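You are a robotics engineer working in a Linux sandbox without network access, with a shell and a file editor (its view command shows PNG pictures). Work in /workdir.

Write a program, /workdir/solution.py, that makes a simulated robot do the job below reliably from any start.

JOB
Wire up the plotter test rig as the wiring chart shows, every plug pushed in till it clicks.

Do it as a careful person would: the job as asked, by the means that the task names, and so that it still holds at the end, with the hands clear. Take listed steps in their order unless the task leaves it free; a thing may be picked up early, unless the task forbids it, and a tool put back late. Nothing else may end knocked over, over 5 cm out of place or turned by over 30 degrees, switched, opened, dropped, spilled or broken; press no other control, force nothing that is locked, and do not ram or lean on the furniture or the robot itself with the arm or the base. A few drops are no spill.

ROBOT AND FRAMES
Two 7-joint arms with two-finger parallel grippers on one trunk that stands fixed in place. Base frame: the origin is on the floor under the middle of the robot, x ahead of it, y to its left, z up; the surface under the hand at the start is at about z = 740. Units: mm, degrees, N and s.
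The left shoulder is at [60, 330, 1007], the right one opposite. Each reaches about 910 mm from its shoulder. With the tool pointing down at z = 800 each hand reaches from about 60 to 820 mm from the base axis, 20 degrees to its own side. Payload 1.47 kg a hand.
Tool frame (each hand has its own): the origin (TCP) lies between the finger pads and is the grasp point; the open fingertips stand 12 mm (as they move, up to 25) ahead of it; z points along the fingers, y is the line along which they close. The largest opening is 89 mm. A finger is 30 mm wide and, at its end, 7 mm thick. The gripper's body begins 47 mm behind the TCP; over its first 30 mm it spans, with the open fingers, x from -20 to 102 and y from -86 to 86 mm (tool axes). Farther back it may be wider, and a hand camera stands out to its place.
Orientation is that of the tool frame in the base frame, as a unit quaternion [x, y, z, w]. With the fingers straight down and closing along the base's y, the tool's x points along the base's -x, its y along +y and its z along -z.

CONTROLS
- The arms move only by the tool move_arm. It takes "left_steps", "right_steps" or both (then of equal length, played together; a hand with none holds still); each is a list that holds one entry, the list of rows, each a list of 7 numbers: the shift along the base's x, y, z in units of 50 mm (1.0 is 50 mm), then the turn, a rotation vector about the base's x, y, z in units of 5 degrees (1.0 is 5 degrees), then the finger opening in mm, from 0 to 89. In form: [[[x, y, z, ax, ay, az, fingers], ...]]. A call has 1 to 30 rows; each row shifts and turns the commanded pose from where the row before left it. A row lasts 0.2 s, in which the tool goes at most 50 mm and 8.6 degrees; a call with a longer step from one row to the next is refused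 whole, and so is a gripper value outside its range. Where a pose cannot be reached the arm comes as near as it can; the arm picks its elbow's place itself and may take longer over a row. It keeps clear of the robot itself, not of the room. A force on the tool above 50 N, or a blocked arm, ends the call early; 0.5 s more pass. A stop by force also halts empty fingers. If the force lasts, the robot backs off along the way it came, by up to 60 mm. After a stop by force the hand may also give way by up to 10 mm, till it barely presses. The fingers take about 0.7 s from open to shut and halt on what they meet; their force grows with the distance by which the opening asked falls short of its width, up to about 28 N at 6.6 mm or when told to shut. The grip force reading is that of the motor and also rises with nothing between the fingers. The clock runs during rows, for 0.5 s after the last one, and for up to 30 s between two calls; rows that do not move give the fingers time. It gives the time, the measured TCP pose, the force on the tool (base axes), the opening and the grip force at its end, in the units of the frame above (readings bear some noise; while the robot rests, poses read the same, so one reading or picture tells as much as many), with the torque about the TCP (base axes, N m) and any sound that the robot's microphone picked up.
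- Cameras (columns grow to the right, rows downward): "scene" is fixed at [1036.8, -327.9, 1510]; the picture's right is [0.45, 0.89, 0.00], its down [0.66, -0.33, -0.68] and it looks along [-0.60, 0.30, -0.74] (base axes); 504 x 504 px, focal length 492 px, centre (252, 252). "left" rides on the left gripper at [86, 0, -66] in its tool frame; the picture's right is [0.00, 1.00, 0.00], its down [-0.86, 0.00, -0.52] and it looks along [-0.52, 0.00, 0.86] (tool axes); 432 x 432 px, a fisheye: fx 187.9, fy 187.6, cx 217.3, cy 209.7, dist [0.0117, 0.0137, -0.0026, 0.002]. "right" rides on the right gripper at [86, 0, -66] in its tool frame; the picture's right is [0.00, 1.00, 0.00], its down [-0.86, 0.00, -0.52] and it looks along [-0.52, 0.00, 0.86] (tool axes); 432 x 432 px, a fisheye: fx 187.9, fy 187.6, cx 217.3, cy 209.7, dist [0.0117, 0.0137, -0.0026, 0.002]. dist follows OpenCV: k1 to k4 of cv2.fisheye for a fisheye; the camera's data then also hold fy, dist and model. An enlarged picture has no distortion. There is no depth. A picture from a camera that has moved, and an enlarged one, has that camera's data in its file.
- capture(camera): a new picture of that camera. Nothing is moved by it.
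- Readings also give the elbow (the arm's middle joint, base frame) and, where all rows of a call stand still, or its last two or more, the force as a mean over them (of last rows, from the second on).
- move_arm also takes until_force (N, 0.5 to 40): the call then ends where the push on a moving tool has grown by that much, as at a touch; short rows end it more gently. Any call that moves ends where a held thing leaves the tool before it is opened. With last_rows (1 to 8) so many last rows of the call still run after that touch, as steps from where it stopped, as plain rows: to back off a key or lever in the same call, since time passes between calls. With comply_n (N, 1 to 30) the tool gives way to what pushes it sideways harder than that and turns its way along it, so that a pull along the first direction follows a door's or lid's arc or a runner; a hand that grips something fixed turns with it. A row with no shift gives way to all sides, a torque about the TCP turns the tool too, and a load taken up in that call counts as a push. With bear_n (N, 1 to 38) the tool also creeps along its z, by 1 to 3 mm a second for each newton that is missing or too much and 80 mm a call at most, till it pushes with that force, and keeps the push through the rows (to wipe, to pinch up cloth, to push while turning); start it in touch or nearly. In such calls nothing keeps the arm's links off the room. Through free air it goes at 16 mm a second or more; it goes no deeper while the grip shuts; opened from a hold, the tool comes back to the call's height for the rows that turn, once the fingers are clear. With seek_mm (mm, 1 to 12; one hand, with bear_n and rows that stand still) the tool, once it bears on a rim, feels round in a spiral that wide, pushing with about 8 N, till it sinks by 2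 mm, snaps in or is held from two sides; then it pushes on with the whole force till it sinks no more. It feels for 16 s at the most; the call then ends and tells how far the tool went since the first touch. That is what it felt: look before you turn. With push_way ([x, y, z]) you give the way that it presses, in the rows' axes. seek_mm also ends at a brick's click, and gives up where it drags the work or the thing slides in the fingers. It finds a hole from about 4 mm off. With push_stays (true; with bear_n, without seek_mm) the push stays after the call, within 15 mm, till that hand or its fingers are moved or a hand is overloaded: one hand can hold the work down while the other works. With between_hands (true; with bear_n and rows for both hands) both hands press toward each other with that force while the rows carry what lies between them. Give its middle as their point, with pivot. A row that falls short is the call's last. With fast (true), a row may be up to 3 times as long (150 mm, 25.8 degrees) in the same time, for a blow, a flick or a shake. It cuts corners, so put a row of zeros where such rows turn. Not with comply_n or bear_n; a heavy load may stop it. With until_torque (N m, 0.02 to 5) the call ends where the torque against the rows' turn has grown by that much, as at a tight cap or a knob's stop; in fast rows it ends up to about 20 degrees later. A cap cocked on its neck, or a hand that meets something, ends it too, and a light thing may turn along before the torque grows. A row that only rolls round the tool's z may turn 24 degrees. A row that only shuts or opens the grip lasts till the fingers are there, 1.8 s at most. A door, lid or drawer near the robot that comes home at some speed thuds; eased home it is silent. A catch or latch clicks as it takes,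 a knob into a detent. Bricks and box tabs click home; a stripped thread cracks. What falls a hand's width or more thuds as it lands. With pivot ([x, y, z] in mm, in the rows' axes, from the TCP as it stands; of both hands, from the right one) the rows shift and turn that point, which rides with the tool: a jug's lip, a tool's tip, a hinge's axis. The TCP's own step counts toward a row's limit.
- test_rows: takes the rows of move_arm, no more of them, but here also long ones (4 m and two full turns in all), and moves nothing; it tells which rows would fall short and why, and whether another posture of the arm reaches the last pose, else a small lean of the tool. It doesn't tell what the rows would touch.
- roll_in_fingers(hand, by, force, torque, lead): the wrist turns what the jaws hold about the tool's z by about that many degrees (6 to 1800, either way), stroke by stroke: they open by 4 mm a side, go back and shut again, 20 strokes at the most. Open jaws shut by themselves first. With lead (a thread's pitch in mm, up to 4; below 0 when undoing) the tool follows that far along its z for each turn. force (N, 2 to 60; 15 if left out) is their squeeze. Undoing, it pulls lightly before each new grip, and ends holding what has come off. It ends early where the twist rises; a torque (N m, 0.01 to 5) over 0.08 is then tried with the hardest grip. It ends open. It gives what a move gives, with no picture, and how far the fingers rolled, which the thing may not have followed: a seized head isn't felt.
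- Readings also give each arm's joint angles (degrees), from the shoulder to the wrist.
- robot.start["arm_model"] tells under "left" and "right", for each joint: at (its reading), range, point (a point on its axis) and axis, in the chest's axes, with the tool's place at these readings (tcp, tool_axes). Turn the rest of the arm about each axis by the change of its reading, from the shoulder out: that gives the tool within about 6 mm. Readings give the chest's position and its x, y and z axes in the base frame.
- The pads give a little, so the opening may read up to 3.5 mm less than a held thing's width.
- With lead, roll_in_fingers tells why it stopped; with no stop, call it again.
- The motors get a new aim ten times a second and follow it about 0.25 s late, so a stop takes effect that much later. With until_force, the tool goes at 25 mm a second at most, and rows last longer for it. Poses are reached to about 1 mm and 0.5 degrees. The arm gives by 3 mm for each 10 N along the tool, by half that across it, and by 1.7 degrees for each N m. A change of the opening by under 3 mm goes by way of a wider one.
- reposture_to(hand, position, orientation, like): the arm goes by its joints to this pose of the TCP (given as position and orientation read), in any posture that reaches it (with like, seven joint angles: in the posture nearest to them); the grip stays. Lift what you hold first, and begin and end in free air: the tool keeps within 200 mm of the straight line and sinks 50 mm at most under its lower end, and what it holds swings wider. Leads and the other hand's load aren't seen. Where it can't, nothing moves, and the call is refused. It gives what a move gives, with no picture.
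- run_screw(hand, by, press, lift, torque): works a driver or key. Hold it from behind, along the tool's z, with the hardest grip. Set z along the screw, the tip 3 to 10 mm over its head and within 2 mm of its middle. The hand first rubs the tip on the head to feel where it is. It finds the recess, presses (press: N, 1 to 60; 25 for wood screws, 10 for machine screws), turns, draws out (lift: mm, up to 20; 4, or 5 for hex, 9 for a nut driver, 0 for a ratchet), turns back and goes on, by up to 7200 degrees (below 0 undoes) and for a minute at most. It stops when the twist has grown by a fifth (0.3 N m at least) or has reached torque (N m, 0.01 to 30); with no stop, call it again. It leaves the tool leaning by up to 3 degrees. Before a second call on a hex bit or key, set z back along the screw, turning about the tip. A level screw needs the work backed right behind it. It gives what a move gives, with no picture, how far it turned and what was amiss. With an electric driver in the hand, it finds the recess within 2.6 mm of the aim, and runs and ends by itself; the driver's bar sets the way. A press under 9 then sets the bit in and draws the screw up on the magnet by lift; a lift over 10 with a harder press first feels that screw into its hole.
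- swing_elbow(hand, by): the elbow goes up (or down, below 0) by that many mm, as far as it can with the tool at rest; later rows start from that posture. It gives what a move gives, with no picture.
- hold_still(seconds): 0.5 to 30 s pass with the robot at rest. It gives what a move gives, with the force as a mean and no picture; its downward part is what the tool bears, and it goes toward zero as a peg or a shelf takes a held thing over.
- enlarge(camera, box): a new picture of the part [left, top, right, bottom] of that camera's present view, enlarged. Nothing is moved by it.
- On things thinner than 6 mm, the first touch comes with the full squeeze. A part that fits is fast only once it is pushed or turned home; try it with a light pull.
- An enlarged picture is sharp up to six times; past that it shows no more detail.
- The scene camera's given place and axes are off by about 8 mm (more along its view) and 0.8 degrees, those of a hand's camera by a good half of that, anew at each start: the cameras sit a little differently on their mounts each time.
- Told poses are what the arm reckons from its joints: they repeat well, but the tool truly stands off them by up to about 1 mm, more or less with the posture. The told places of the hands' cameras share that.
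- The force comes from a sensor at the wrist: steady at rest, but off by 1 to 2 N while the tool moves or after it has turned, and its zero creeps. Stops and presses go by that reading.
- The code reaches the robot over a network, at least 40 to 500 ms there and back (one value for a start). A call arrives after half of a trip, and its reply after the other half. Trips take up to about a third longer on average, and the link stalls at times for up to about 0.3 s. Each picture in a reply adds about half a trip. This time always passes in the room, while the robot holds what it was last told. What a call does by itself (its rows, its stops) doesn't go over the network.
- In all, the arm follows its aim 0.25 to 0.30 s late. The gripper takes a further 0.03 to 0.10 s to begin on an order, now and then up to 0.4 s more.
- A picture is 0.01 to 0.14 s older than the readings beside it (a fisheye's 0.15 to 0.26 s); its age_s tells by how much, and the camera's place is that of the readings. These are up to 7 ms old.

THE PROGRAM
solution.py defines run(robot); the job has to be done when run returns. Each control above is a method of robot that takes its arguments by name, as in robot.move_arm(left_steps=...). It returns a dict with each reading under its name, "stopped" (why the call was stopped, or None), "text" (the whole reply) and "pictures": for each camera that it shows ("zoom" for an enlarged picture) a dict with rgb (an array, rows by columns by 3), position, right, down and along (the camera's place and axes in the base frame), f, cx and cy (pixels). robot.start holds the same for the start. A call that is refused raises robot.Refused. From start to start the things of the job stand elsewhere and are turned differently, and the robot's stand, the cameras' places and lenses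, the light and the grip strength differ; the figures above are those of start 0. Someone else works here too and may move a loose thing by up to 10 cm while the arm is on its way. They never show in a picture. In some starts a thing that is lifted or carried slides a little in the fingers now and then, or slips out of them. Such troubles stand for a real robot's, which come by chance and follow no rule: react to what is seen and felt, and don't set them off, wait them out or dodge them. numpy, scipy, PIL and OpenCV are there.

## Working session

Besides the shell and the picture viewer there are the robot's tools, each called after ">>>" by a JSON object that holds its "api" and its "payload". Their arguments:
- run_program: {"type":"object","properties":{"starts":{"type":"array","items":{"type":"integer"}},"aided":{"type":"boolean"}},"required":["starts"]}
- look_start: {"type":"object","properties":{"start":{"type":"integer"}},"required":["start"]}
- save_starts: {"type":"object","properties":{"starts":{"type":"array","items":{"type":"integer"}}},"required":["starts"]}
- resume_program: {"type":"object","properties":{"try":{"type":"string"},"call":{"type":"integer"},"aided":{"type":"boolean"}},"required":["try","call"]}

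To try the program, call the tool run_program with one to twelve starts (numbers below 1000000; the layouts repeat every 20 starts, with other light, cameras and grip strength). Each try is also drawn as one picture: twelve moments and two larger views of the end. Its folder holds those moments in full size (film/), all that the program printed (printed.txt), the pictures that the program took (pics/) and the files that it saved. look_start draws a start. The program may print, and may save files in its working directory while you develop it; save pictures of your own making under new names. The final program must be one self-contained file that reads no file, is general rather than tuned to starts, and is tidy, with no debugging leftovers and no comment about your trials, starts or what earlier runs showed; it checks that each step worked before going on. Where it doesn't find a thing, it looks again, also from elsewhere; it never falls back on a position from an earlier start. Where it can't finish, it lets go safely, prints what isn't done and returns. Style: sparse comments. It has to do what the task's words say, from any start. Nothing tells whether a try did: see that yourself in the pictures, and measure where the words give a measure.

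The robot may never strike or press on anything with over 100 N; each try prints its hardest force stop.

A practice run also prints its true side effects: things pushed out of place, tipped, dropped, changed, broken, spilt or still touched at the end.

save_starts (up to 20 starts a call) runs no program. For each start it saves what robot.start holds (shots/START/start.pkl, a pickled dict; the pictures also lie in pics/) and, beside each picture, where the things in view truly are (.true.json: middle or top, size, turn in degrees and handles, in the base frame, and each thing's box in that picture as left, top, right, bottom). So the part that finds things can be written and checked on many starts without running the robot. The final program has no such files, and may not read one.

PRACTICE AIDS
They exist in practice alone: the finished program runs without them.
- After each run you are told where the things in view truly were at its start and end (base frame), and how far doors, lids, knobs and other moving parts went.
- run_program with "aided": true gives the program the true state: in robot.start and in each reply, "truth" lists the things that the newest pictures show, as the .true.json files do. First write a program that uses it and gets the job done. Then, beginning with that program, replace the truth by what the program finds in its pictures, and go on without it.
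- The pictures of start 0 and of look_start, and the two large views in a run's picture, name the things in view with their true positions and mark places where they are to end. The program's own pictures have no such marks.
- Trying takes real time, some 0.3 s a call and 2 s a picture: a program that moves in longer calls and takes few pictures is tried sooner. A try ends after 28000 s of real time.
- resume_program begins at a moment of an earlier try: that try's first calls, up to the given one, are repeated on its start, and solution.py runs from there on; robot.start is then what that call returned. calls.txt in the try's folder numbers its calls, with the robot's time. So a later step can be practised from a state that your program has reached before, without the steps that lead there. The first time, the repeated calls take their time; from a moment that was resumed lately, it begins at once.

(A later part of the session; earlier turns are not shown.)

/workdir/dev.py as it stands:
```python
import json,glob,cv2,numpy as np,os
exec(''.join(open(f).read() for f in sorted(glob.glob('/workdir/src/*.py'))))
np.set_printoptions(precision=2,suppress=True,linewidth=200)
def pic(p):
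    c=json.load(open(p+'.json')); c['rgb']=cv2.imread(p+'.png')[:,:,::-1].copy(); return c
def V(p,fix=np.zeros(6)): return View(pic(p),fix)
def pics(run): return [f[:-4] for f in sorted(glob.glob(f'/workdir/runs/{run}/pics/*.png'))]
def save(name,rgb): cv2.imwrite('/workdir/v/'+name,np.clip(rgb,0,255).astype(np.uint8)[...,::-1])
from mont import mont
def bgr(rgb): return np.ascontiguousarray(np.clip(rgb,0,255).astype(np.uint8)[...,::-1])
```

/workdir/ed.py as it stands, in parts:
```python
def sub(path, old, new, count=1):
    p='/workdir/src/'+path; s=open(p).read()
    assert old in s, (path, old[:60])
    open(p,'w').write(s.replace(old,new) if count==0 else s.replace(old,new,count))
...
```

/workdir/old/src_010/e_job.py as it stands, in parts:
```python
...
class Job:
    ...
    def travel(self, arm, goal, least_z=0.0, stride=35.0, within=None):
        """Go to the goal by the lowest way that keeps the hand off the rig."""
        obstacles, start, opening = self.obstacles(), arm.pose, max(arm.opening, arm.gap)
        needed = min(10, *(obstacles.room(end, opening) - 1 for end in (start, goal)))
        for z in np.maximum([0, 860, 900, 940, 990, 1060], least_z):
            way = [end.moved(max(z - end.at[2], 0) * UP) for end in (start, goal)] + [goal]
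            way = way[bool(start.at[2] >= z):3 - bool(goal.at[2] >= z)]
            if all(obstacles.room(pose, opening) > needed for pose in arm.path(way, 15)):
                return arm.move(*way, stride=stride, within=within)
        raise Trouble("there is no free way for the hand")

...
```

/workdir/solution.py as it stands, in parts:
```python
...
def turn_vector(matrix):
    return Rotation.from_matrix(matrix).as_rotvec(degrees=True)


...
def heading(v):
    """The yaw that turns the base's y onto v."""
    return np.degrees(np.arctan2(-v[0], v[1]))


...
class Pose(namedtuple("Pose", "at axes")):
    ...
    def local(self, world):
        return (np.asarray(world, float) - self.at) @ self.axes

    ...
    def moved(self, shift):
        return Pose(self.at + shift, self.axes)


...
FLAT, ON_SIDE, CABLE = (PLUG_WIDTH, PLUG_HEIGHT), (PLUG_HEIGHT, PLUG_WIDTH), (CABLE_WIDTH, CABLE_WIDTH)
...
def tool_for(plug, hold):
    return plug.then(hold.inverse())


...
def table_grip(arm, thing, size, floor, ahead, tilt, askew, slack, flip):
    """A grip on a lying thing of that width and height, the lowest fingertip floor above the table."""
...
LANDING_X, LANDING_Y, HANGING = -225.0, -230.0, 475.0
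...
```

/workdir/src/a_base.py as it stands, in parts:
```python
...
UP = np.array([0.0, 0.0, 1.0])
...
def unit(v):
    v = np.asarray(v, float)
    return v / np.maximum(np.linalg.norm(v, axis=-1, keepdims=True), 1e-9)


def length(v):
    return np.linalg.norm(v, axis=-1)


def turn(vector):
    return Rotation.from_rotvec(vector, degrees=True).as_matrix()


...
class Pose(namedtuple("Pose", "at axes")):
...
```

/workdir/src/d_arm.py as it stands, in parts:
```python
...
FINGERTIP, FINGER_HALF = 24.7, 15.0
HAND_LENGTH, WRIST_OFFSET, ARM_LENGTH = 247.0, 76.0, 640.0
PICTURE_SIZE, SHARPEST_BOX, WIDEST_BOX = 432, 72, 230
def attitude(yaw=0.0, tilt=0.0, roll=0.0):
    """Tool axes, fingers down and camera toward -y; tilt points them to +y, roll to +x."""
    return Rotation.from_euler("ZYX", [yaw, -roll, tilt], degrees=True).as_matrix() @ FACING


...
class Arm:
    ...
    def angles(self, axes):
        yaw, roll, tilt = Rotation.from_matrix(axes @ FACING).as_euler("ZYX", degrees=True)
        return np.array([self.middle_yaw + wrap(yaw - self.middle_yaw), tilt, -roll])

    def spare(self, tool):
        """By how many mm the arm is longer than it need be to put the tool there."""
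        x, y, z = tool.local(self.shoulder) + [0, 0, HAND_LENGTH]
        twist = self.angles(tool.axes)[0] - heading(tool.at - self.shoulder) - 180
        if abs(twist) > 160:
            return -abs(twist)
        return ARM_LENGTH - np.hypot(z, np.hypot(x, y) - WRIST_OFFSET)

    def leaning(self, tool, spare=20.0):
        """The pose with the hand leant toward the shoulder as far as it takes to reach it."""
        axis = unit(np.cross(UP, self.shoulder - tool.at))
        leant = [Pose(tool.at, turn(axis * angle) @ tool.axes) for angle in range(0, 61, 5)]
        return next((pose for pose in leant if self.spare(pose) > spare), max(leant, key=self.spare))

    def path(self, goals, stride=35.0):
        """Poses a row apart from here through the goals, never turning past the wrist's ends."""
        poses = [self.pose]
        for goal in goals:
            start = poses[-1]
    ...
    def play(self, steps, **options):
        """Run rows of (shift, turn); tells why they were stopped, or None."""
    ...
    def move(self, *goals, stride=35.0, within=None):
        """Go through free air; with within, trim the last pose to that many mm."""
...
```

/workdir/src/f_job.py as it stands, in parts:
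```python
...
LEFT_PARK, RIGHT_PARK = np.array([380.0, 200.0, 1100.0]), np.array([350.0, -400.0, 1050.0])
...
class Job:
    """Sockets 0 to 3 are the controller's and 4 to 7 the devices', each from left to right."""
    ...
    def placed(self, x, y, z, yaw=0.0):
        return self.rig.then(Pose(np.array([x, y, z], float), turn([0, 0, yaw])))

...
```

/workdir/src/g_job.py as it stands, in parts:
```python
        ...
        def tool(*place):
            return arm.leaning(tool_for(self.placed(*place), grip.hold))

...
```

```bash
cd /workdir && cat src/c_plug.py && sed -n 1,162p src/a_base.py | grep -E "^def |^class |^[A-Z_, ]+ =" 
```

```text
# ---------------------------------------------------------------- plugs

PLUG_WIDTH, PLUG_HEIGHT, BODY_END, NOSE_END, BOOT_END = 16.0, 13.0, 13.0, 22.0, -23.0
LYING_Z = TABLE_Z + PLUG_HEIGHT / 2
SIGNS = lattice([-1, 1], [-1, 1], [-1, 1])


def block(half, bevel):
    return np.vstack([SIGNS * (np.array(half) - bevel * (1 - way)) for way in np.eye(3)])


def ring(radius, y):
    angles = np.linspace(0, 2 * np.pi, 16, endpoint=False)
    return np.array([radius * np.cos(angles), 0 * angles + y, radius * np.sin(angles)]).T


PARTS = {"boot": np.vstack([ring(4.1, -BODY_END), ring(2.75, BOOT_END)]),
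         "body": block([PLUG_WIDTH / 2, BODY_END, PLUG_HEIGHT / 2], 1.2),
         "nose": block([5.0, 4.5, 2.5], 0.4) + [0, NOSE_END - 4.5, 0]}
SPOTS = {"body": lattice([-5, 0, 5], [-9, -3, 3, 9.5], [5]),
         "beside": np.vstack([lattice([-13, 13], [-8, 0, 8], [0]), lattice([-8, 8], [-23, 22], [0])]),
         "boot": lattice([-1, 1], [-17, -20], [1.5]),
         "nose": lattice([-2, 2], [18.5, 20.5], [2.5]),
         "by nose": np.array([[-9, 21, 0], [9, 21, 0], [0, 28, 0]], float)}


def on_its_side(plug):
    return abs(plug.axes[2, 0]) > 0.7


def boot_of(plug):
    return plug.world([0.0, BOOT_END, 0.0])


def whiteness(rgb):
    return rgb.min(-1) / (rgb.max(-1) + 25)


def plug_scores(view, colour, guess, steps):
    """How much like a plug the view looks with guess changed by each step (shift, turn)."""
    turns = turn(steps[:, 3:])
    rgb = {name: view.sample(guess.world(np.einsum("nij,mj->nmi", turns, spots) + steps[:, None, :3]))
           for name, spots in SPOTS.items()}
    body, beside = (np.clip(tint(rgb[name], colour) - 0.5, 0, 1).mean(1) for name in ("body", "beside"))
    bright = rgb["body"].max(-1).mean(1, keepdims=True) + 10
    boot = np.clip((0.95 - rgb["boot"].max(-1) / bright) / 0.55, 0, 1).mean(1)
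    nose = whiteness(rgb["nose"]) - whiteness(rgb["by nose"]).mean(1, keepdims=True)
    return 0.5 * (body - beside) + 0.25 * boot + 0.25 * np.clip(nose / 0.14, 0, 1).mean(1)


def stepped(pose, step):
    return pose.then(Pose(step[:3], turn(step[3:])))


def best_step(view, colour, guess, steps):
    scores = plug_scores(view, colour, guess, steps)
    near = np.flatnonzero(scores > scores.max() - 0.03)
    near = near[length(steps[near, 3:] - steps[scores.argmax(), 3:]) < 30]
    return stepped(guess, steps[near].mean(0)), float(scores.max())


def lying_plugs(view, colour, x_range, y_range):
    """The plugs of this colour that lie in that part of the table, as (score, pose), best first."""
    sheet = Sheet(level(LYING_Z + 3), x_range, y_range, 1.5)
    mask = (tint(view.sample(sheet.points), colour) > 1).astype(np.float32)
    full = cv2.filter2D(mask, -1, disc(5) / disc(5).sum())
    full *= (cv2.blur(mask, (27, 27)) < 0.55) & view.sees(sheet.points, 4)
    steps = lattice(range(-6, 7, 2), range(-6, 7, 2), [0], [0], [0], range(-180, 180, 10))
    finer = lattice(range(-3, 4), range(-3, 4), [0], [0], [0], range(-16, 17, 4))
    found = []
    for _ in range(8):
        if full.max() < 0.6:
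            break
        row, column = np.unravel_index(cv2.blur(full, (5, 5)).argmax(), full.shape)
        cv2.circle(full, (int(column), int(row)), 9, 0, -1)
        seed = Pose(sheet.point([column, row]) - 3 * UP, np.eye(3))
        plug, score = best_step(view, colour, best_step(view, colour, seed, steps)[0], finer)
        if score > 0.55:
            found.append((score, plug))
    return distinct(found)


def distinct(found):
    kept = []
    for score, plug in sorted(found, key=lambda item: -item[0]):
        if all(length(plug.at - other.at) > 13 for _, other in kept):
            kept.append((score, plug))
    return kept


def outline(view, plug, hidden):
    """Points on the plug's visible outline: their part, place on the plug and outward way."""
    order = list(PARTS) if plug.local(view.pose.at)[1] < 0 else list(PARTS)[::-1]
    names, places, ways, nearer = [], [], [], []
    for name in [name for name in order if name != hidden]:
        corners = PARTS[name]
        uv = view.project(plug.world(corners)).astype(np.float32)
        hull = cv2.convexHull(uv, returnPoints=False).ravel()
        for a, b in zip(hull, np.roll(hull, -1)):
            count = max(1, round(length(corners[b] - corners[a]) / 1.5))
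            way = unit((uv[b] - uv[a])[::-1] * [1, -1])
            if hidden == "sides" and name == "body" and abs(way[0]) > 0.9:
                continue
            for share in (np.arange(count) + 0.5) / count:
                place = corners[a] + share * (corners[b] - corners[a])
                pixel = (uv[a] + share * (uv[b] - uv[a])).tolist()
                if place[1] > BOOT_END + 1 and all(
                        cv2.pointPolygonTest(shape, pixel, True) < -2 for shape in nearer):
                    names.append(name)
                    places.append(place)
                    ways.append(way)
        nearer.append(uv[hull])
    return np.array(names), np.array(places), np.array(ways)


def edges_near(view, colour, plug, reach, hidden):
    """The outline's points with the pixels of the edges found across them and their strength."""
    names, places, ways = outline(view, plug, hidden)
    per_mm = view.focal[0] / length(plug.at - view.pose.at)
    offsets = np.arange(-round(reach * 10) - 8, round(reach * 10) + 9) * 0.1 * per_mm
    start = view.project(plug.world(places))
    lines = start[:, None] + ways[:, None] * offsets[:, None]
    aside = ways[:, None, ::-1] * [1, -1] * 0.3 * per_mm
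    rgb = sum(look_up(view.rgb, lines + k * aside) for k in (-1, 0, 1)) / 3
    coloured = np.clip(tint(rgb, colour) / 2, 0, 1)
    looks = np.select([names[:, None] == "body", names[:, None] == "nose"],
                      [coloured, whiteness(rgb) * 4], -np.log(rgb.max(-1) + 15) * 1.5)
    looks = cv2.blur(looks.astype(np.float32), (7, 1))
    change = np.clip(looks[:, 3:-13] - looks[:, 13:-3], 0, 1)
    slope = length(rgb[:, 10:-6] - rgb[:, 6:-10]) / (length(rgb[:, 8:-8]).mean(1, keepdims=True) + 30)
    strength = change * slope * np.exp(-0.5 * (offsets[8:-8] / (reach * per_mm)) ** 2)
    best = strength.argmax(1)
    weights = np.sqrt(np.clip(strength.max(1) / 0.12, 0, 1))
    return places, ways, start + ways * offsets[8:-8][best, None], weights, per_mm


def fit_plug(view, colour, guess, doubt, hidden=None, start=(0,) * 6):
    """The plug's pose from its outline, and the share of the outline that bears it out.

    doubt tells how far off guess may be, along and about the plug's own axes. hidden is
    "sides" for a plug between the fingers and "nose" for one in a socket.
    """
    step = np.array(start, float)
    for reach in (3.0, 2.0, 1.2, 0.8, 0.6):
        places, ways, edges, weights, per_mm = edges_near(view, colour, stepped(guess, step), reach, hidden)

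        def misses(q):
            return ((view.project(stepped(guess, q).world(places)) - edges) * ways).sum(1) / per_mm

        for _ in range(3):
            trust = weights / np.sqrt(1 + (misses(step) / (0.3 * reach)) ** 2) / 0.3
            step = solve(lambda q: np.concatenate([misses(q) * trust, q / np.array(doubt)]), step)
    return stepped(guess, step), float(np.mean((np.abs(misses(step)) < 0.35) & (weights > 0.4)))


def solve(misses, start):
    """One step of Gauss and Newton toward the least squared misses."""
    now = misses(start)
    slopes = np.array([misses(start + 0.01 * way) - now for way in np.eye(len(start))]).T / 0.01
    return start - np.linalg.lstsq(slopes, now, rcond=None)[0]
TABLE_Z = 740.0
COLOURS = ("red", "yellow", "green", "blue")
UP = np.array([0.0, 0.0, 1.0])
class Trouble(Exception):
def unit(v):
def length(v):
def turn(vector):
def turn_vector(matrix):
def wrap(angle):
def heading(v):
def distances(points, others):
def lattice(*ranges):
class Pose(namedtuple("Pose", "at axes")):
class View:
def look_up(image, uv):
class Sheet:
def level(z):
def tint(rgb, colour):
def blobs(mask):
def disc(radius):
```

```bash
cd /workdir && python3 - <<'E'
from ed import *
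between('src/d_arm.py','    def leaning(self, tool, spare=20.0):','    def play(self, steps','''    def leaning(self, tool, spare):
        """The pose with the hand leant toward the shoulder as far as it takes to reach it."""
        axis = unit(np.cross(UP, self.shoulder - tool.at))
        best = tool
        for angle in range(2, 61, 2):
            if not -100 < self.spare(best) < spare:
                break
            best = max(best, Pose(tool.at, turn(axis * angle) @ tool.axes), key=self.spare)
        return best

    def between(self, goals, stride):
        """Poses a row apart from here through the goals, never turning past the wrist's ends."""
        poses = [self.pose]
        for goal in goals:
            start = poses[-1]
            first, last = self.angles(start.axes), self.angles(goal.axes)
            count = int(np.ceil(max(length(goal.at - start.at) / stride,
                                    np.abs(last - first).sum() / min(8.0, stride), 1) - 1e-6))
            poses += [Pose(start.at + share * (goal.at - start.at), attitude(*first + share * (last - first)))
                      for share in np.arange(1, count + 1) / count]
        return poses[1:]

    def path(self, goals, stride=35.0):
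        """The same, with the hand leant on the way wherever the arm would be too short."""
        ends = [self.pose, goals[-1]]
        poses = [self.leaning(pose, min(20, *(self.spare(end) + length(pose.at - end.at) / 4 - 3 for end in ends)))
                 for pose in self.between(goals, stride)[:-1]]
        return self.between(poses + ends[1:], stride)

''')
E
cat ed.py; grep -n "leaning" src/*.py
```

```text
def sub(path, old, new, count=1):
    p='/workdir/src/'+path; s=open(p).read()
    assert old in s, (path, old[:60])
    open(p,'w').write(s.replace(old,new) if count==0 else s.replace(old,new,count))
def between(path, start, end, new):
    p='/workdir/src/'+path; s=open(p).read()
    a=s.index(start); b=s.index(end,a+1) if end else len(s)
    open(p,'w').write(s[:a]+new+s[b:])
src/d_arm.py:64:    def leaning(self, tool, spare=20.0):
src/f_job.py:66:            way = [arm.leaning(end.moved(max(z - end.at[2], 0) * UP), -5) for end in (start, goal)] + [goal]
src/g_job.py:254:            return arm.leaning(tool_for(self.placed(*place), grip.hold))Traceback (most recent call last):
  File "<stdin>", line 2, in <module>
  File "/workdir/ed.py", line 6, in between
    p='/workdir/src/'+path; s=open(p).read()
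                              ~~~~^^^
FileNotFoundError: [Errno 2] No such file or directory: '/workdir/src/src/d_arm.py'
```

```bash
cd /workdir && python3 - <<'E'
from ed import *
between('d_arm.py','    def leaning(self, tool, spare=20.0):','    def play(self, steps','''    def leaning(self, tool):
        """The pose with the hand leant toward the shoulder as far as it takes to reach it."""
        axis, wanted = unit(np.cross(UP, self.shoulder - tool.at)), np.interp(tool.at[2], [860, 1000], [-7, 20])
        best = tool
        for angle in range(2, 61, 2):
            if not -160 < self.spare(best) < wanted:
                break
            best = max(best, Pose(tool.at, turn(axis * angle) @ tool.axes), key=self.spare)
        return best

    def between(self, goals, stride):
        """Poses a row apart from here through the goals, never turning past the wrist's ends."""
        poses = [self.pose]
        for goal in goals:
            start = poses[-1]
            first, last = self.angles(start.axes), self.angles(goal.axes)
            count = int(np.ceil(max(length(goal.at - start.at) / stride,
                                    np.abs(last - first).sum() / min(8.0, stride), 1) - 1e-6))
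            poses += [Pose(start.at + share * (goal.at - start.at), attitude(*first + share * (last - first)))
                      for share in np.arange(1, count + 1) / count]
        return poses[1:]

    def path(self, goals, stride=35.0):
        return self.between([self.leaning(pose) for pose in self.between(goals, stride)], stride)

''')
sub('f_job.py','way = [arm.leaning(end.moved(max(z - end.at[2], 0) * UP), -5) for end in (start, goal)] + [goal]','way = [end.moved(max(z - end.at[2], 0) * UP) for end in (start, goal)] + [goal]')
E
cat > e8.py <<'E'
def run(robot):
    job = Job(robot)
    job.right.move(Pose(RIGHT_PARK, job.right.pose.axes))
    job.left.move(Pose(LEFT_PARK, attitude()))
    out=[]
    def test(arm, poses):
        keep=[arm.pose]
        for i,p in enumerate(poses):
            if i==len(poses)-1 or length(poses[i+1].at-keep[-1].at)>170 or length(turn_vector(poses[i+1].axes@keep[-1].axes.T))>35 or (i and (unit(poses[i+1].at-p.at+1e-6)@unit(p.at-poses[i-1].at+1e-6))<0.8): keep.append(p)
        rows=[[*map(float,(b.at-a.at)/50),*map(float,turn_vector(b.axes@a.axes.T)/5),30.0] for a,b in zip(keep,keep[1:])]
        try: r=robot.test_rows(**{arm.side+"_steps":[rows[:30]]})
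        except robot.Refused as e: return f"refused {e}"
        return r
    for side,(rx,ry),(x,y,yaw),tilt,flip in [("right",(594,214),(222,-180,-32),-50,0),("left",(594,114),(10,-217,51),0,0),("left",(594,114),(-239,-225,96),0,0)]:
        arm=getattr(job,side)
        job.rig=Pose(np.array([rx,ry,740.]),np.eye(3))
        grip=table_grip(arm,job.placed(x,y,6.5,yaw),FLAT,2,6,tilt,0,7,flip)
        def tool(*place): return tool_for(job.placed(*place),grip.hold)
        way=[grip.tool.moved(100*UP),grip.tool,tool(x,y,66,yaw),tool(x,min(y,-120),535,yaw),tool(-225,-230,535,-90),tool(-40,-230,290,-90),tool(-60,-140,130,0),tool(-60,-140,7,0)]
        r=test(arm,arm.path(way))
        print(r if isinstance(r,str) else {k:v for k,v in r.items() if k!='pictures'})
E
cat src/*.py e8.py > solution.py
```

```text
(no output)
```

>>> {"api": "run_program", "payload": {"starts": [0], "aided": true}}

```text
start 0: the program ran to its end; ended at 6 s after 5 calls; force stops 0; side effects: none; picture: runs/013_start0/film.png
truly, at the start (base frame, mm): yellow lead middle [631.0, -58.0, 743.0]; yellow plug middle [556.0, 48.0, 746.0], turned 20.0 degrees; yellow plug middle [618.0, 71.0, 746.0], turned 20.0 degrees; blue lead middle [438.0, -178.0, 742.0]; blue plug middle [396.0, -56.0, 746.0], turned 5.0 degrees; blue plug middle [462.0, -51.0, 746.0], turned 5.0 degrees; red lead middle [753.0, -175.0, 743.0]; red plug middle [729.0, -47.0, 746.0], turned -4.0 degrees; red plug middle [795.0, -52.0, 746.0], turned -4.0 degrees; green lead middle [424.0, -61.0, 744.0]; green plug middle [431.0, 69.0, 746.0], turned -22.0 degrees; green plug middle [492.0, 44.0, 746.0], turned -22.0 degrees; wiring chart middle [547.0, 295.0, 873.0], turned 1.0 degrees
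truly, at the end (base frame, mm): yellow lead middle [631.0, -58.0, 743.0]; yellow plug middle [556.0, 48.0, 746.0], turned 20.0 degrees; yellow plug middle [618.0, 71.0, 746.0], turned 20.0 degrees; blue lead middle [438.0, -178.0, 742.0]; blue plug middle [396.0, -56.0, 746.0], turned 5.0 degrees; blue plug middle [462.0, -51.0, 746.0], turned 5.0 degrees; red lead middle [753.0, -175.0, 743.0]; red plug middle [729.0, -47.0, 746.0], turned -4.0 degrees; red plug middle [795.0, -52.0, 746.0], turned -4.0 degrees; green lead middle [424.0, -61.0, 744.0]; green plug middle [431.0, 69.0, 746.0], turned -22.0 degrees; green plug middle [492.0, 44.0, 746.0], turned -22.0 degrees; wiring chart middle [547.0, 295.0, 873.0], turned 1.0 degrees
z': 748.0}, {'name': 'green plug', 'centre': [431.0, 69.0, 746.0], 'size': [16.0, 13.0, 45.0], 'yaw': -22.0, 'tilt': 90, 'foot_top_z': [740.0, 753.0]}, {'name': 'green plug', 'centre': [492.0, 44.0, 746.0], 'size': [16.0, 13.0, 45.0], 'yaw': -22.0, 'tilt': 90, 'foot_top_z': [740.0, 753.0]}, {'name': 'wiring chart', 'centre': [547.0, 295.0, 873.0], 'size': [420.0, 183.0, 265.0], 'yaw': 1.0, 'tilt': 0, 'foot_top_z': [740.0, 1005.0]}]}
{'stopped': None, 'text': 'every row is in reach', 'every row is in reach': '', 'truth': [{'name': 'yellow lead', 'centre': [631.0, -58.0, 743.0], 'corners': [[625.0, 52.0, 746.0], [563.0, 29.0, 746.0], [631.0, -139.0, 742.0], [684.0, -119.0, 742.0]], 'top_z': 746.0}, {'name': 'yellow plug', 'centre': [556.0, 48.0, 746.0], 'size': [16.0, 13.0, 45.0], 'yaw': 20.0, 'tilt': 90, 'foot_top_z': [740.0, 753.0]}, {'name': 'yellow plug', 'centre': [618.0, 71.0, 746.0], 'size': [16.0, 13.0, 45.0], 'yaw': 20.0, 'tilt': 90, 'foot_top_z': [740.0, 753.0]}, {'name': 'blue lead', 'centre': [438.0, -178.0, 742.0], 'corners':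 [[463.0, -71.0, 746.0], [397.0, -76.0, 746.0], [408.0, -251.0, 741.0], [469.0, -254.0, 741.0]], 'top_z': 746.0}, {'name': 'blue plug', 'centre': [396.0, -56.0, 746.0], 'size': [16.0, 13.0, 45.0], 'yaw': 5.0, 'tilt': 90, 'foot_top_z': [740.0, 753.0]}, {'name': 'blue plug', 'centre': [462.0, -51.0, 746.0], 'size': [16.0, 13.0, 45.0], 'yaw': 5.0, 'tilt': 90, 'foot_top_z': [740.0, 753.0]}, {'name': 'red lead', 'centre': [753.0, -175.0, 743.0], 'corners': [[728.0, -68.0, 746.0], [710.0, -243.0, 742.0], [776.0, -253.0, 741.0], [793.0, -73.0, 746.0]], 'top_z': 746.0}, {'name': 'red plug', 'centre': [729.0, -47.0, 746.0], 'size': [16.0, 13.0, 45.0], 'yaw': -4.0, 'tilt': 90, 'foot_top_z': [740.0, 753.0]}, {'name': 'red plug', 'centre': [795.0, -52.0, 746.0], 'size': [16.0, 13.0, 45.0], 'yaw': -4.0, 'tilt': 90, 'foot_top_z': [740.0, 753.0]}, {'name': 'green lead', 'centre': [424.0, -61.0, 744.0], 'corners': [[423.0, 50.0, 746.0], [364.0, -105.0, 742.0], [442.0, -136.0, 748.0], [485.0, 25.0, 746.0]], 'top_z': 748.0}, {'name': 'green plug', 'centre': [431.0, 69.0, 746.0], 'size': [16.0, 13.0, 45.0], 'yaw': -22.0, 'tilt': 90, 'foot_top_z': [740.0, 753.0]}, {'name': 'green plug', 'centre': [492.0, 44.0, 746.0], 'size': [16.0, 13.0, 45.0], 'yaw': -22.0, 'tilt': 90, 'foot_top_z': [740.0, 753.0]}, {'name': 'wiring chart', 'centre': [547.0, 295.0, 873.0], 'size': [420.0, 183.0, 265.0], 'yaw': 1.0, 'tilt': 0, 'foot_top_z': [740.0, 1005.0]}]}
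```

```bash
cd /workdir && grep -o "'text': '[^']*'" runs/013_start0/printed.txt | cut -c1-600; cat > e8.py <<'E'
def run(robot):
    job = Job(robot)
    job.right.move(Pose(RIGHT_PARK, job.right.pose.axes))
    job.left.move(Pose(LEFT_PARK, attitude()))
    out=[]
    def test(arm, poses):
        keep=[arm.pose]
        for i,p in enumerate(poses):
            if i==len(poses)-1 or length(poses[i+1].at-keep[-1].at)>170 or length(turn_vector(poses[i+1].axes@keep[-1].axes.T))>35 or (i and length(poses[i+1].at-p.at)>1 and length(p.at-poses[i-1].at)>1 and (unit(poses[i+1].at-p.at)@unit(p.at-poses[i-1].at))<0.8): keep.append(p)
        rows=[[*map(float,(b.at-a.at)/50),*map(float,turn_vector(b.axes@a.axes.T)/5),30.0] for a,b in zip(keep,keep[1:])]
        try: r=robot.test_rows(**{arm.side+"_steps":[rows[:30]]})
        except robot.Refused as e: return f"refused {e}"
        import re
        t=r["text"]
        m=re.search(r"rows? (\d+)",t)
        if m:
            p=keep[int(m.group(1))]
            t=f"{len(rows)} at {p.at.round()} {arm.angles(p.axes).round()} sp{arm.spare(p):.0f} "+t
        return t
    rng=np.random.default_rng(0)
    n=0
    while n<160:
        side=("left","right")[n%2]; arm=getattr(job,side)
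        rx,ry=[(544,114),(594,114),(544,64),(594,214)][rng.integers(4)]
        job.rig=Pose(np.array([rx,ry,740.]),np.eye(3))
        if side=="left": x,y,yaw=rng.uniform(-280,130),rng.uniform(-260,-50),rng.uniform(-100,140)
        else: x,y,yaw=rng.uniform(60,290),rng.uniform(-220,-50),rng.uniform(-40,40)
        tilt,flip=rng.choice([-50,-30,0,0,20,40]),rng.choice([0,0,0,180])
        grip=table_grip(arm,job.placed(x,y,6.5,yaw),FLAT,2,6,tilt,0,7,flip)
        if arm.spare(grip.tool)<0: continue
        n+=1
        def tool(*place): return tool_for(job.placed(*place),grip.hold)
        def ok(p): return arm.spare(arm.leaning(p))>15
        columns = [(x + share * (LANDING_X - x), min(y + share * (LANDING_Y - y), -120)) for share in np.linspace(0, 1, 11)]
        column = next((xy for xy in columns if ok(tool(*xy, 535, yaw))), columns[-1])
        along = next((a for a in (-90, -60, -30) if ok(tool(-40, -230, 250, a))), 0)
        way=[grip.tool.moved(100*UP),grip.tool,tool(x,y,66,yaw),tool(*column,300,yaw),tool(*column,535,yaw),tool(-225,-230,535,along),tool(-40,-230,290,along),tool(-60,-140,130,0),tool(-60,-140,7,0)]
        out.append(f"{side} rig{rx},{ry} {x:.0f},{y:.0f},{yaw:.0f} t{tilt} f{flip} a{along}: "+test(arm,arm.path(way)))
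    open("log.txt","w").write("\n".join(out)+"\n")
E
cat src/*.py e8.py > solution.py
```

```text
'text': 'every row is in reach'
'text': 'left hand would fall short: row 8, 9, 10, 11 (row 8: the arm is stretched; short by 139.0 mm and 17.0 degrees; another posture of the arm reaches the last pose)'
'text': 'every row is in reach'
```

>>> {"api": "run_program", "payload": {"starts": [0], "aided": true}}

```text
start 0: the program ran to its end; ended at 44 s after 162 calls; force stops 0; side effects: none; picture: runs/014_start0/film.png
truly, at the start (base frame, mm): yellow lead middle [631.0, -58.0, 743.0]; yellow plug middle [556.0, 48.0, 746.0], turned 20.0 degrees; yellow plug middle [618.0, 71.0, 746.0], turned 20.0 degrees; blue lead middle [438.0, -178.0, 742.0]; blue plug middle [396.0, -56.0, 746.0], turned 5.0 degrees; blue plug middle [462.0, -51.0, 746.0], turned 5.0 degrees; red lead middle [753.0, -175.0, 743.0]; red plug middle [729.0, -47.0, 746.0], turned -4.0 degrees; red plug middle [795.0, -52.0, 746.0], turned -4.0 degrees; green lead middle [424.0, -61.0, 744.0]; green plug middle [431.0, 69.0, 746.0], turned -22.0 degrees; green plug middle [492.0, 44.0, 746.0], turned -22.0 degrees; wiring chart middle [547.0, 295.0, 873.0], turned 1.0 degrees
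truly, at the end (base frame, mm): yellow lead middle [631.0, -58.0, 743.0]; yellow plug middle [556.0, 48.0, 746.0], turned 20.0 degrees; yellow plug middle [618.0, 71.0, 746.0], turned 20.0 degrees; blue lead middle [438.0, -178.0, 742.0]; blue plug middle [396.0, -56.0, 746.0], turned 5.0 degrees; blue plug middle [462.0, -51.0, 746.0], turned 5.0 degrees; red lead middle [753.0, -175.0, 743.0]; red plug middle [729.0, -47.0, 746.0], turned -4.0 degrees; red plug middle [795.0, -52.0, 746.0], turned -4.0 degrees; green lead middle [424.0, -61.0, 744.0]; green plug middle [431.0, 69.0, 746.0], turned -22.0 degrees; green plug middle [492.0, 44.0, 746.0], turned -22.0 degrees; wiring chart middle [547.0, 295.0, 873.0], turned 1.0 degrees
```

```bash
cd /workdir && f=runs/014_start0/log.txt; grep -c "^left.*every" $f; grep -c "^right.*every" $f; grep -v every $f | sed 's/ hand would fall short//; s/; another posture of the arm reaches the last pose/ ap/; s/row [0-9, ]* (/(/; s/the arm is //' | sort | cut -c1-190 | awk 'NR%2==0' | head -50
```

```text
74
73
left rig544,64 -147,-109,16 t-30 f180 a-90: 19 at [ 331. -158. 1035.] [196. -30.  -0.] sp-167 left: (row 9: stretched; short by 40.0 mm and 0.0 degrees ap)
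left rig594,114 -136,-64,123 t40 f0 a-90: 25 at [ 447.  -21. 1299.] [ 66.  14. -11.] sp-90 left: (row 11: stretched; short by 13.0 mm and 24.0 degrees ap)
left rig594,214 -6,-59,122 t40 f0 a-90: 26 at [ 575.  102. 1299.] [103.  21. -16.] sp-106 left: (row 11: stretched; short by 12.0 mm and 25.0 degrees ap)
right rig544,64 231,-174,-23 t20 f180 a-90: 38 at [ 716. -129. 1299.] [ 9. 26. 33.] sp-21 right: (row 16: stretched; short by 12.0 mm and 8.0 degrees ap)
right rig594,114 144,-147,-17 t40 f180 a-90: 39 at [ 658.  -70. 1299.] [38. 37. 17.] sp-105 right: (row 18: stretched; short by 25.0 mm and 27.0 degrees ap)
right rig594,114 200,-204,-21 t20 f180 a-90: 38 at [ 676. -108. 1299.] [32. 17. 19.] sp-86 right: (row 17: stretched; short by 17.0 mm and 22.0 degrees ap)
```

```bash
cd /workdir && python3 - <<'E'
from ed import *
between('d_arm.py','    def spare(self, tool):','    def between(','''    def spare(self, tool):
        """By how many mm the arm is longer than it need be to put the tool there."""
        x, y, z = tool.local(self.shoulder) + [0, 0, HAND_LENGTH]
        if abs(self.angles(tool.axes)[0] - heading(tool.at - self.shoulder) - 180) > WRIST_RANGE:
            return -np.inf
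        return ARM_LENGTH - np.hypot(z, np.hypot(x, y) - WRIST_OFFSET)

    def leaning(self, tool):
        """The pose with the hand leant toward the shoulder as far as it takes to reach it."""
        axis, wanted = unit(np.cross(UP, self.shoulder - tool.at)), np.interp(tool.at[2], [860, 1000], [-7, 20])
        best = tool
        for angle in range(2, 81, 2):
            if not -np.inf < self.spare(best) < wanted:
                break
            best = max(best, Pose(tool.at, turn(axis * angle) @ tool.axes), key=self.spare)
        return best

''')
sub('d_arm.py','HAND_LENGTH, WRIST_OFFSET, ARM_LENGTH = 247.0, 76.0, 640.0','HAND_LENGTH, WRIST_OFFSET, ARM_LENGTH, WRIST_RANGE = 247.0, 76.0, 640.0, 160.0')
E
cat > e8.py <<'E'
def run(robot):
    job = Job(robot)
    job.right.move(Pose(RIGHT_PARK, job.right.pose.axes))
    job.left.move(Pose(LEFT_PARK, attitude()))
    out=[]
    job.rig=Pose(np.array([594,214,740.]),np.eye(3))
    arm=job.right
    home=arm.reading["right_joint angles"]
    def go(*g):
        try: arm.move(*g)
        except Trouble as e: out.append("SHORT "+arm.reading["text"][:300].replace("\n"," "))
        out.append(f"{arm.pose.at.round()} {arm.angles(arm.pose.axes).round()} j {np.round(arm.reading['right_joint angles'])} el {np.round(arm.reading['right_elbow'])}")
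    for (x,y,yaw),tilt in [((222,-180,-32),-50),((222,-180,-32),-50),((215,-120,-26),-40)]:
        grip=table_grip(arm,job.placed(x,y,6.5,yaw),FLAT,2,6,tilt,0,7,0)
        def tool(*place): return tool_for(job.placed(*place),grip.hold)
        for p in [tool(x,y,66,yaw),tool(x,y,535,yaw),tool(-225,-230,535,-90),tool(-40,-230,290,-90),tool(-60,-140,130,0),tool(-60,-140,60,0),tool(-60,-140,160,0)]:
            go(p)
        go(Pose(RIGHT_PARK, attitude(arm.angles(arm.pose.axes)[0])))
        try:
            arm.reading=robot.reposture_to(hand="right",position=RIGHT_PARK.tolist(),orientation=Rotation.from_matrix(attitude(90)).as_quat().tolist(),like=home)
            out.append("repost "+arm.reading["text"][:200].replace("\n"," "))
        except robot.Refused as e: out.append(str(e))
        go(arm.pose)
    open("log.txt","w").write("\n".join(out)+"\n")
E
cat src/*.py e8.py > solution.py
```

```text
(no output)
```

>>> {"api": "run_program", "payload": {"starts": [9], "aided": true}}

```text
start 9: the program ran to its end; ended at 92 s after 32 calls; force stops 0; side effects: none; picture: runs/015_start9/film.png
truly, at the start (base frame, mm): yellow lead middle [752.0, 11.0, 744.0]; yellow plug middle [654.0, 95.0, 746.0], turned 35.0 degrees; yellow plug middle [708.0, 133.0, 746.0], turned 35.0 degrees; blue lead middle [407.0, -89.0, 742.0]; blue plug middle [376.0, 37.0, 746.0], turned -1.0 degrees; blue plug middle [442.0, 36.0, 746.0], turned -1.0 degrees; red lead middle [773.0, -35.0, 744.0]; red plug middle [799.0, 93.0, 747.0], turned -26.0 degrees; red plug middle [858.0, 62.0, 746.0], turned -27.0 degrees; green lead middle [532.0, -19.0, 743.0]; green plug middle [539.0, 110.0, 746.0], turned -18.0 degrees; green plug middle [602.0, 90.0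, 746.0], turned -18.0 degrees; wiring chart middle [593.0, 393.0, 873.0], turned 1.0 degrees
truly, at the end (base frame, mm): yellow lead middle [752.0, 11.0, 744.0]; yellow plug middle [654.0, 95.0, 746.0], turned 35.0 degrees; yellow plug middle [708.0, 133.0, 746.0], turned 35.0 degrees; blue lead middle [407.0, -89.0, 742.0]; blue plug middle [376.0, 37.0, 746.0], turned -1.0 degrees; blue plug middle [442.0, 36.0, 746.0], turned -1.0 degrees; red lead middle [773.0, -35.0, 744.0]; red plug middle [799.0, 93.0, 747.0], turned -26.0 degrees; red plug middle [858.0, 62.0, 746.0], turned -27.0 degrees; green lead middle [532.0, -19.0, 743.0]; green plug middle [539.0, 110.0, 746.0], turned -18.0 degrees; green plug middle [602.0, 90.0, 746.0], turned -18.0 degrees; wiring chart middle [593.0, 393.0, 873.0], turned 1.0 degrees
```

```bash
cd /workdir && cut -c1-330 runs/015_start9/log.txt
```

```text
[807.  18. 829.] [148. -50.   0.] j [ 33.  67. -26.  55.  86.  43. -87.] el [ 315. -194. 1077.]
[ 807.   19. 1299.] [ 135. -101.  -27.] j [  31.   41.  -21.   50.  120.   36. -130.] el [ 267. -227. 1195.]
[ 351.  -17. 1297.] [ 91. -50.   0.] j [  71.   11.    2.   58.  133.  -90. -118.] el [  94. -228. 1285.]
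[ 536.  -16. 1054.] [ 90. -50.   0.] j [  61.   18.  -11.   92.  130.  -47. -100.] el [ 137. -210. 1268.]
SHORT clock: 26.4 left_position: [380.3, 199.8, 1099.7] left_orientation: [-0.706, 0.708, -0.002, 0.0] left_contact_force: [0.2, -0.6, 0.2] left_moment: [0.11, 0.01, 0.0] left_finger_gap: 88.7 left_grasp_force: 0.1 left_joint angles: [61.8, -30.4, -28.9, 119.2, -14.1, 87.8, -53.4] left_elbow: [31.0, 438.0
[534.  44. 920.] [164. -50.  -0.] j [ -22.   87.  106.  100.   92.  -56. -175.] el [ 349. -395. 1037.]
SHORT clock: 28.2 left_position: [380.3, 199.7, 1099.7] left_orientation: [-0.706, 0.708, -0.002, 0.0] left_contact_force: [0.2, -0.3, 0.3] left_moment: [0.06, 0.0, 0.0] left_finger_gap: 88.7 left_grasp_force: 0.0 left_joint angles: [61.8, -30.4, -28.9, 119.2, -14.1, 87.8, -53.4] left_elbow: [31.0, 438.0,
[535.  44. 918.] [164. -50.  -0.] j [ -22.   89.  108.  100.   90.  -58. -175.] el [ 350. -393. 1027.]
SHORT clock: 29.1 left_position: [380.3, 199.7, 1099.7] left_orientation: [-0.706, 0.708, -0.002, 0.0] left_contact_force: [0.2, -0.5, 0.2] left_moment: [0.09, 0.0, 0.0] left_finger_gap: 88.7 left_grasp_force: 0.0 left_joint angles: [61.8, -30.4, -28.9, 119.2, -14.1, 87.8, -53.4] left_elbow: [31.0, 438.0,
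[535.  44. 918.] [164. -50.  -0.] j [ -22.   89.  108.  100.   90.  -58. -175.] el [ 350. -393. 1027.]
SHORT clock: 31.9 left_position: [380.3, 199.6, 1099.7] left_orientation: [-0.706, 0.708, -0.002, 0.0] left_contact_force: [0.4, -0.7, 0.1] left_moment: [0.12, 0.03, 0.01] left_finger_gap: 88.7 left_grasp_force: 0.1 left_joint angles: [61.8, -30.4, -28.9, 119.2, -14.1, 87.8, -53.4] left_elbow: [31.0, 438.
[ 427. -212.  994.] [164. -21.  -0.] j [ -46.   83.  124.  118.  112.  -95. -175.] el [ 291. -505. 1073.]
repost clock: 36.4 left_position: [380.2, 199.7, 1099.7] left_orientation: [-0.706, 0.708, -0.002, 0.0] left_contact_force: [0.4, 0.0, 0.2] left_moment: [0.02, 0.04, 0.0] left_finger_gap: 88.7 left_grasp_for
[ 350. -400. 1050.] [90. -0.  0.] j [-63. -46.  34. 134.  24.  87. -40.] el [   5. -156. 1242.]
[806.  18. 830.] [148. -50.   0.] j [-144.  -68.  147.   56.   92.   45.  -87.] el [ 310. -184. 1076.]
[ 807.   19. 1297.] [ 135. -101.  -27.] j [-143.  -43.  146.   52.  128.   40. -128.] el [ 262. -214. 1192.]
[ 350.  -16. 1297.] [ 90. -50.  -0.] j [ -87.  -14.  150.   54.  143.  -88. -123.] el [  81. -215. 1281.]
[ 537.  -16. 1053.] [ 90. -50.   0.] j [-102.  -21.  146.   91.  142.  -42. -108.] el [ 118. -194. 1265.]
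SHORT clock: 56.1 left_position: [380.3, 199.7, 1099.7] left_orientation: [-0.706, 0.708, -0.002, 0.0] left_contact_force: [0.4, -0.7, 0.4] left_moment: [0.13, 0.04, 0.0] left_finger_gap: 88.7 left_grasp_force: 0.0 left_joint angles: [61.7, -30.4, -28.9, 119.2, -14.1, 87.8, -53.4] left_elbow: [30.9, 437.2
[536.  12. 991.] [125. -50.  -0.] j [-138.  -10.  176.  106.  172.  -14. -170.] el [ 140. -264. 1286.]
SHORT clock: 57.2 left_position: [380.3, 199.7, 1099.7] left_orientation: [-0.706, 0.708, -0.002, 0.0] left_contact_force: [0.5, -0.8, 0.4] left_moment: [0.13, 0.04, 0.01] left_finger_gap: 88.7 left_grasp_force: 0.1 left_joint angles: [61.7, -30.4, -28.9, 119.2, -14.1, 87.8, -53.4] left_elbow: [30.9, 438.
[536.  12. 991.] [125. -50.  -0.] j [-140.  -10.  176.  106.  176.  -14. -174.] el [ 141. -266. 1286.]
SHORT clock: 58.2 left_position: [380.3, 199.7, 1099.7] left_orientation: [-0.706, 0.708, -0.002, 0.0] left_contact_force: [0.6, -0.5, 0.3] left_moment: [0.09, 0.06, 0.0] left_finger_gap: 88.7 left_grasp_force: 0.1 left_joint angles: [61.7, -30.4, -28.9, 119.2, -14.1, 87.8, -53.4] left_elbow: [31.0, 437.2
[535.  12. 990.] [125. -50.  -0.] j [-140.  -10.  176.  106.  176.  -14. -175.] el [ 141. -266. 1286.]
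SHORT clock: 59.3 left_position: [380.3, 199.7, 1099.7] left_orientation: [-0.706, 0.708, -0.002, 0.0] left_contact_force: [0.5, -0.5, 0.3] left_moment: [0.1, 0.03, 0.0] left_finger_gap: 88.7 left_grasp_force: 0.0 left_joint angles: [61.7, -30.4, -28.9, 119.2, -14.1, 87.8, -53.4] left_elbow: [31.0, 437.2,
[520. -16. 995.] [124. -47.  -1.] j [-141.   -7.  176.  108.  176.  -19. -176.] el [ 129. -278. 1292.]
repost clock: 63.7 left_position: [380.3, 199.7, 1099.7] left_orientation: [-0.706, 0.708, -0.002, 0.0] left_contact_force: [0.3, -0.9, 0.6] left_moment: [0.15, 0.01, 0.0] left_finger_gap: 88.7 left_grasp_fo
[ 350. -400. 1050.] [90.  0.  0.] j [-64. -46.  34. 133.  24.  88. -40.] el [   6. -156. 1242.]
[804.  82. 830.] [154. -45.  -3.] j [-147.  -81.  146.   30.   77.   47.  -71.] el [ 324. -193. 1012.]
[ 804.   83. 1300.] [ 130. -111.  -33.] j [-143.  -55.  142.   35.  141.   36. -139.] el [ 289. -196. 1141.]
SHORT clock: 79.6 left_position: [380.3, 199.7, 1099.7] left_orientation: [-0.706, 0.708, -0.002, 0.0] left_contact_force: [0.3, -0.8, 0.2] left_moment: [0.14, 0.02, 0.0] left_finger_gap: 88.7 left_grasp_force: 0.0 left_joint angles: [61.7, -30.4, -28.8, 119.2, -14.1, 87.8, -53.4] left_elbow: [31.0, 437.2
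[ 4.280e+02 -1.000e+00  1.297e+03] [ 96. -51.  -5.] j [-112.  -32.  152.   23.  160.  -90. -148.] el [ 156. -160. 1231.]
[ 542.  -16. 1053.] [ 90. -40.  -0.] j [-111.  -27.  146.   75.  166.  -52. -132.] el [ 150. -179. 1247.]
SHORT clock: 83.8 left_position: [380.3, 199.6, 1099.7] left_orientation: [-0.706, 0.708, -0.002, 0.0] left_contact_force: [0.2, -0.7, 0.1] left_moment: [0.11, 0.0, -0.01] left_finger_gap: 88.7 left_grasp_force: 0.1 left_joint angles: [61.7, -30.4, -28.8, 119.2, -14.1, 87.7, -53.4] left_elbow: [31.0, 437.
[538.  13. 996.] [122. -40.  -1.] j [-136.  -18.  173.   92.  176.  -31. -172.] el [ 164. -239. 1270.]
SHORT clock: 84.9 left_position: [380.3, 199.7, 1099.7] left_orientation: [-0.706, 0.708, -0.002, 0.0] left_contact_force: [0.1, -0.1, 0.4] left_moment: [0.02, -0.02, 0.0] left_finger_gap: 88.7 left_grasp_force: 0.0 left_joint angles: [61.7, -30.3, -28.8, 119.2, -14.1, 87.8, -53.4] left_elbow: [31.0, 437.
[536.  17. 984.] [126. -41.  -3.] j [-138.  -18.  175.   93.  175.  -29. -175.] el [ 166. -240. 1270.]
SHORT clock: 85.8 left_position: [380.3, 199.7, 1099.7] left_orientation: [-0.706, 0.708, -0.002, 0.0] left_contact_force: [0.0, 0.0, 0.4] left_moment: [0.02, -0.04, 0.0] left_finger_gap: 88.7 left_grasp_force: 0.0 left_joint angles: [61.7, -30.3, -28.8, 119.2, -14.1, 87.8, -53.4] left_elbow: [31.0, 437.2
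[535.  18. 983.] [126. -41.  -3.] j [-137.  -18.  175.   93.  175.  -29. -175.] el [ 165. -239. 1270.]
SHORT clock: 86.8 left_position: [380.3, 199.7, 1099.7] left_orientation: [-0.706, 0.708, -0.002, 0.0] left_contact_force: [0.2, -0.6, 0.3] left_moment: [0.11, 0.01, -0.01] left_finger_gap: 88.7 left_grasp_force: 0.0 left_joint angles: [61.7, -30.4, -28.8, 119.2, -14.1, 87.8, -53.4] left_elbow: [31.0, 437
[525.  -1. 986.] [125. -39.  -3.] j [-138.  -15.  175.   96.  176.  -30. -176.] el [ 158. -249. 1276.]
repost clock: 91.4 left_position: [380.3, 199.7, 1099.7] left_orientation: [-0.706, 0.708, -0.002, 0.0] left_contact_force: [0.1, -0.1, 0.6] left_moment: [0.02, -0.01, 0.0] left_finger_gap: 88.7 left_grasp_f
[ 350. -400. 1050.] [90. -0.  0.] j [-64. -46.  34. 134.  24.  88. -40.] el [   7. -154. 1241.]
```

```bash
cd /workdir && A=21 N=12 python3 ov.py 012_start18 && cp v/a.png v/a18.png; ls runs/012_start18/film; grep -n ">look_again" -A6 runs/012_start18/log.txt | grep -E "enlarge|<look_again|fits" | cut -c1-120 | tail -30; ls runs/012_start18/pics | wc -l
```

```text
00_0s.png
01_35s.png
02_84s.png
03_122s.png
04_194s.png
05_274s.png
06_427s.png
07_589s.png
08_726s.png
09_852s.png
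10_1054s.png
11_1212s.png
712-          fits 1.00 0.62 1.00 0.70
714-      <look_again P([ 344.2 -112.7  747.6] [ 0.2 -0.4 96. ])
788-          #405 enlarge
789-          fits 0.64 0.93 0.64 0.93
791-      <look_again P([ 391.2 -132.9  750.8] [  75.2   35.  -112.3])
846-          #431 enlarge
847-          fits 1.00 0.51 1.00 0.53
849-      <look_again P([361.6 -92.1 748. ] [ -3.2   2.7 -69.3])
907-          #465 enlarge
908-          fits 0.45 0.99 0.24 0.56
910-      <look_again P([ 344.6 -120.3  751.1] [-39.5  81.    8. ])
949-              #483 enlarge
950-              fits 0.52 1.00 0.20 0.62
952-          <look_again P([ 345.1 -121.6  752.9] [-39.8  80.6   7.3])
1000-          #512 enlarge
1001-          fits 0.39 0.50 0.19 0.28
1041-              #530 enlarge
1042-              fits 0.61 0.97 0.31 0.55
1044-          <look_again P([ 351.5 -149.5  754.2] [-31.5  64.7  -7. ])
1194-          #621 enlarge
1195-          fits 0.46 1.00 0.29 0.62
1197-      <look_again P([343.4 -84.2 750. ] [-34.9  83.    8.8])
1236-              #639 enlarge
1237-              fits 0.48 1.00 0.32 0.62
1239-          <look_again P([344.5 -85.8 752.2] [-35.   82.2   7.9])
1276-          #660 enlarge
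1277-          fits 0.33 0.36 0.16 0.15
1408-          #733 enlarge
1409-          fits 0.49 1.00 0.19 1.00
1411-      <look_again P([345.9 -55.4 748.9] [-27.1  85.9  14.8])
386
```

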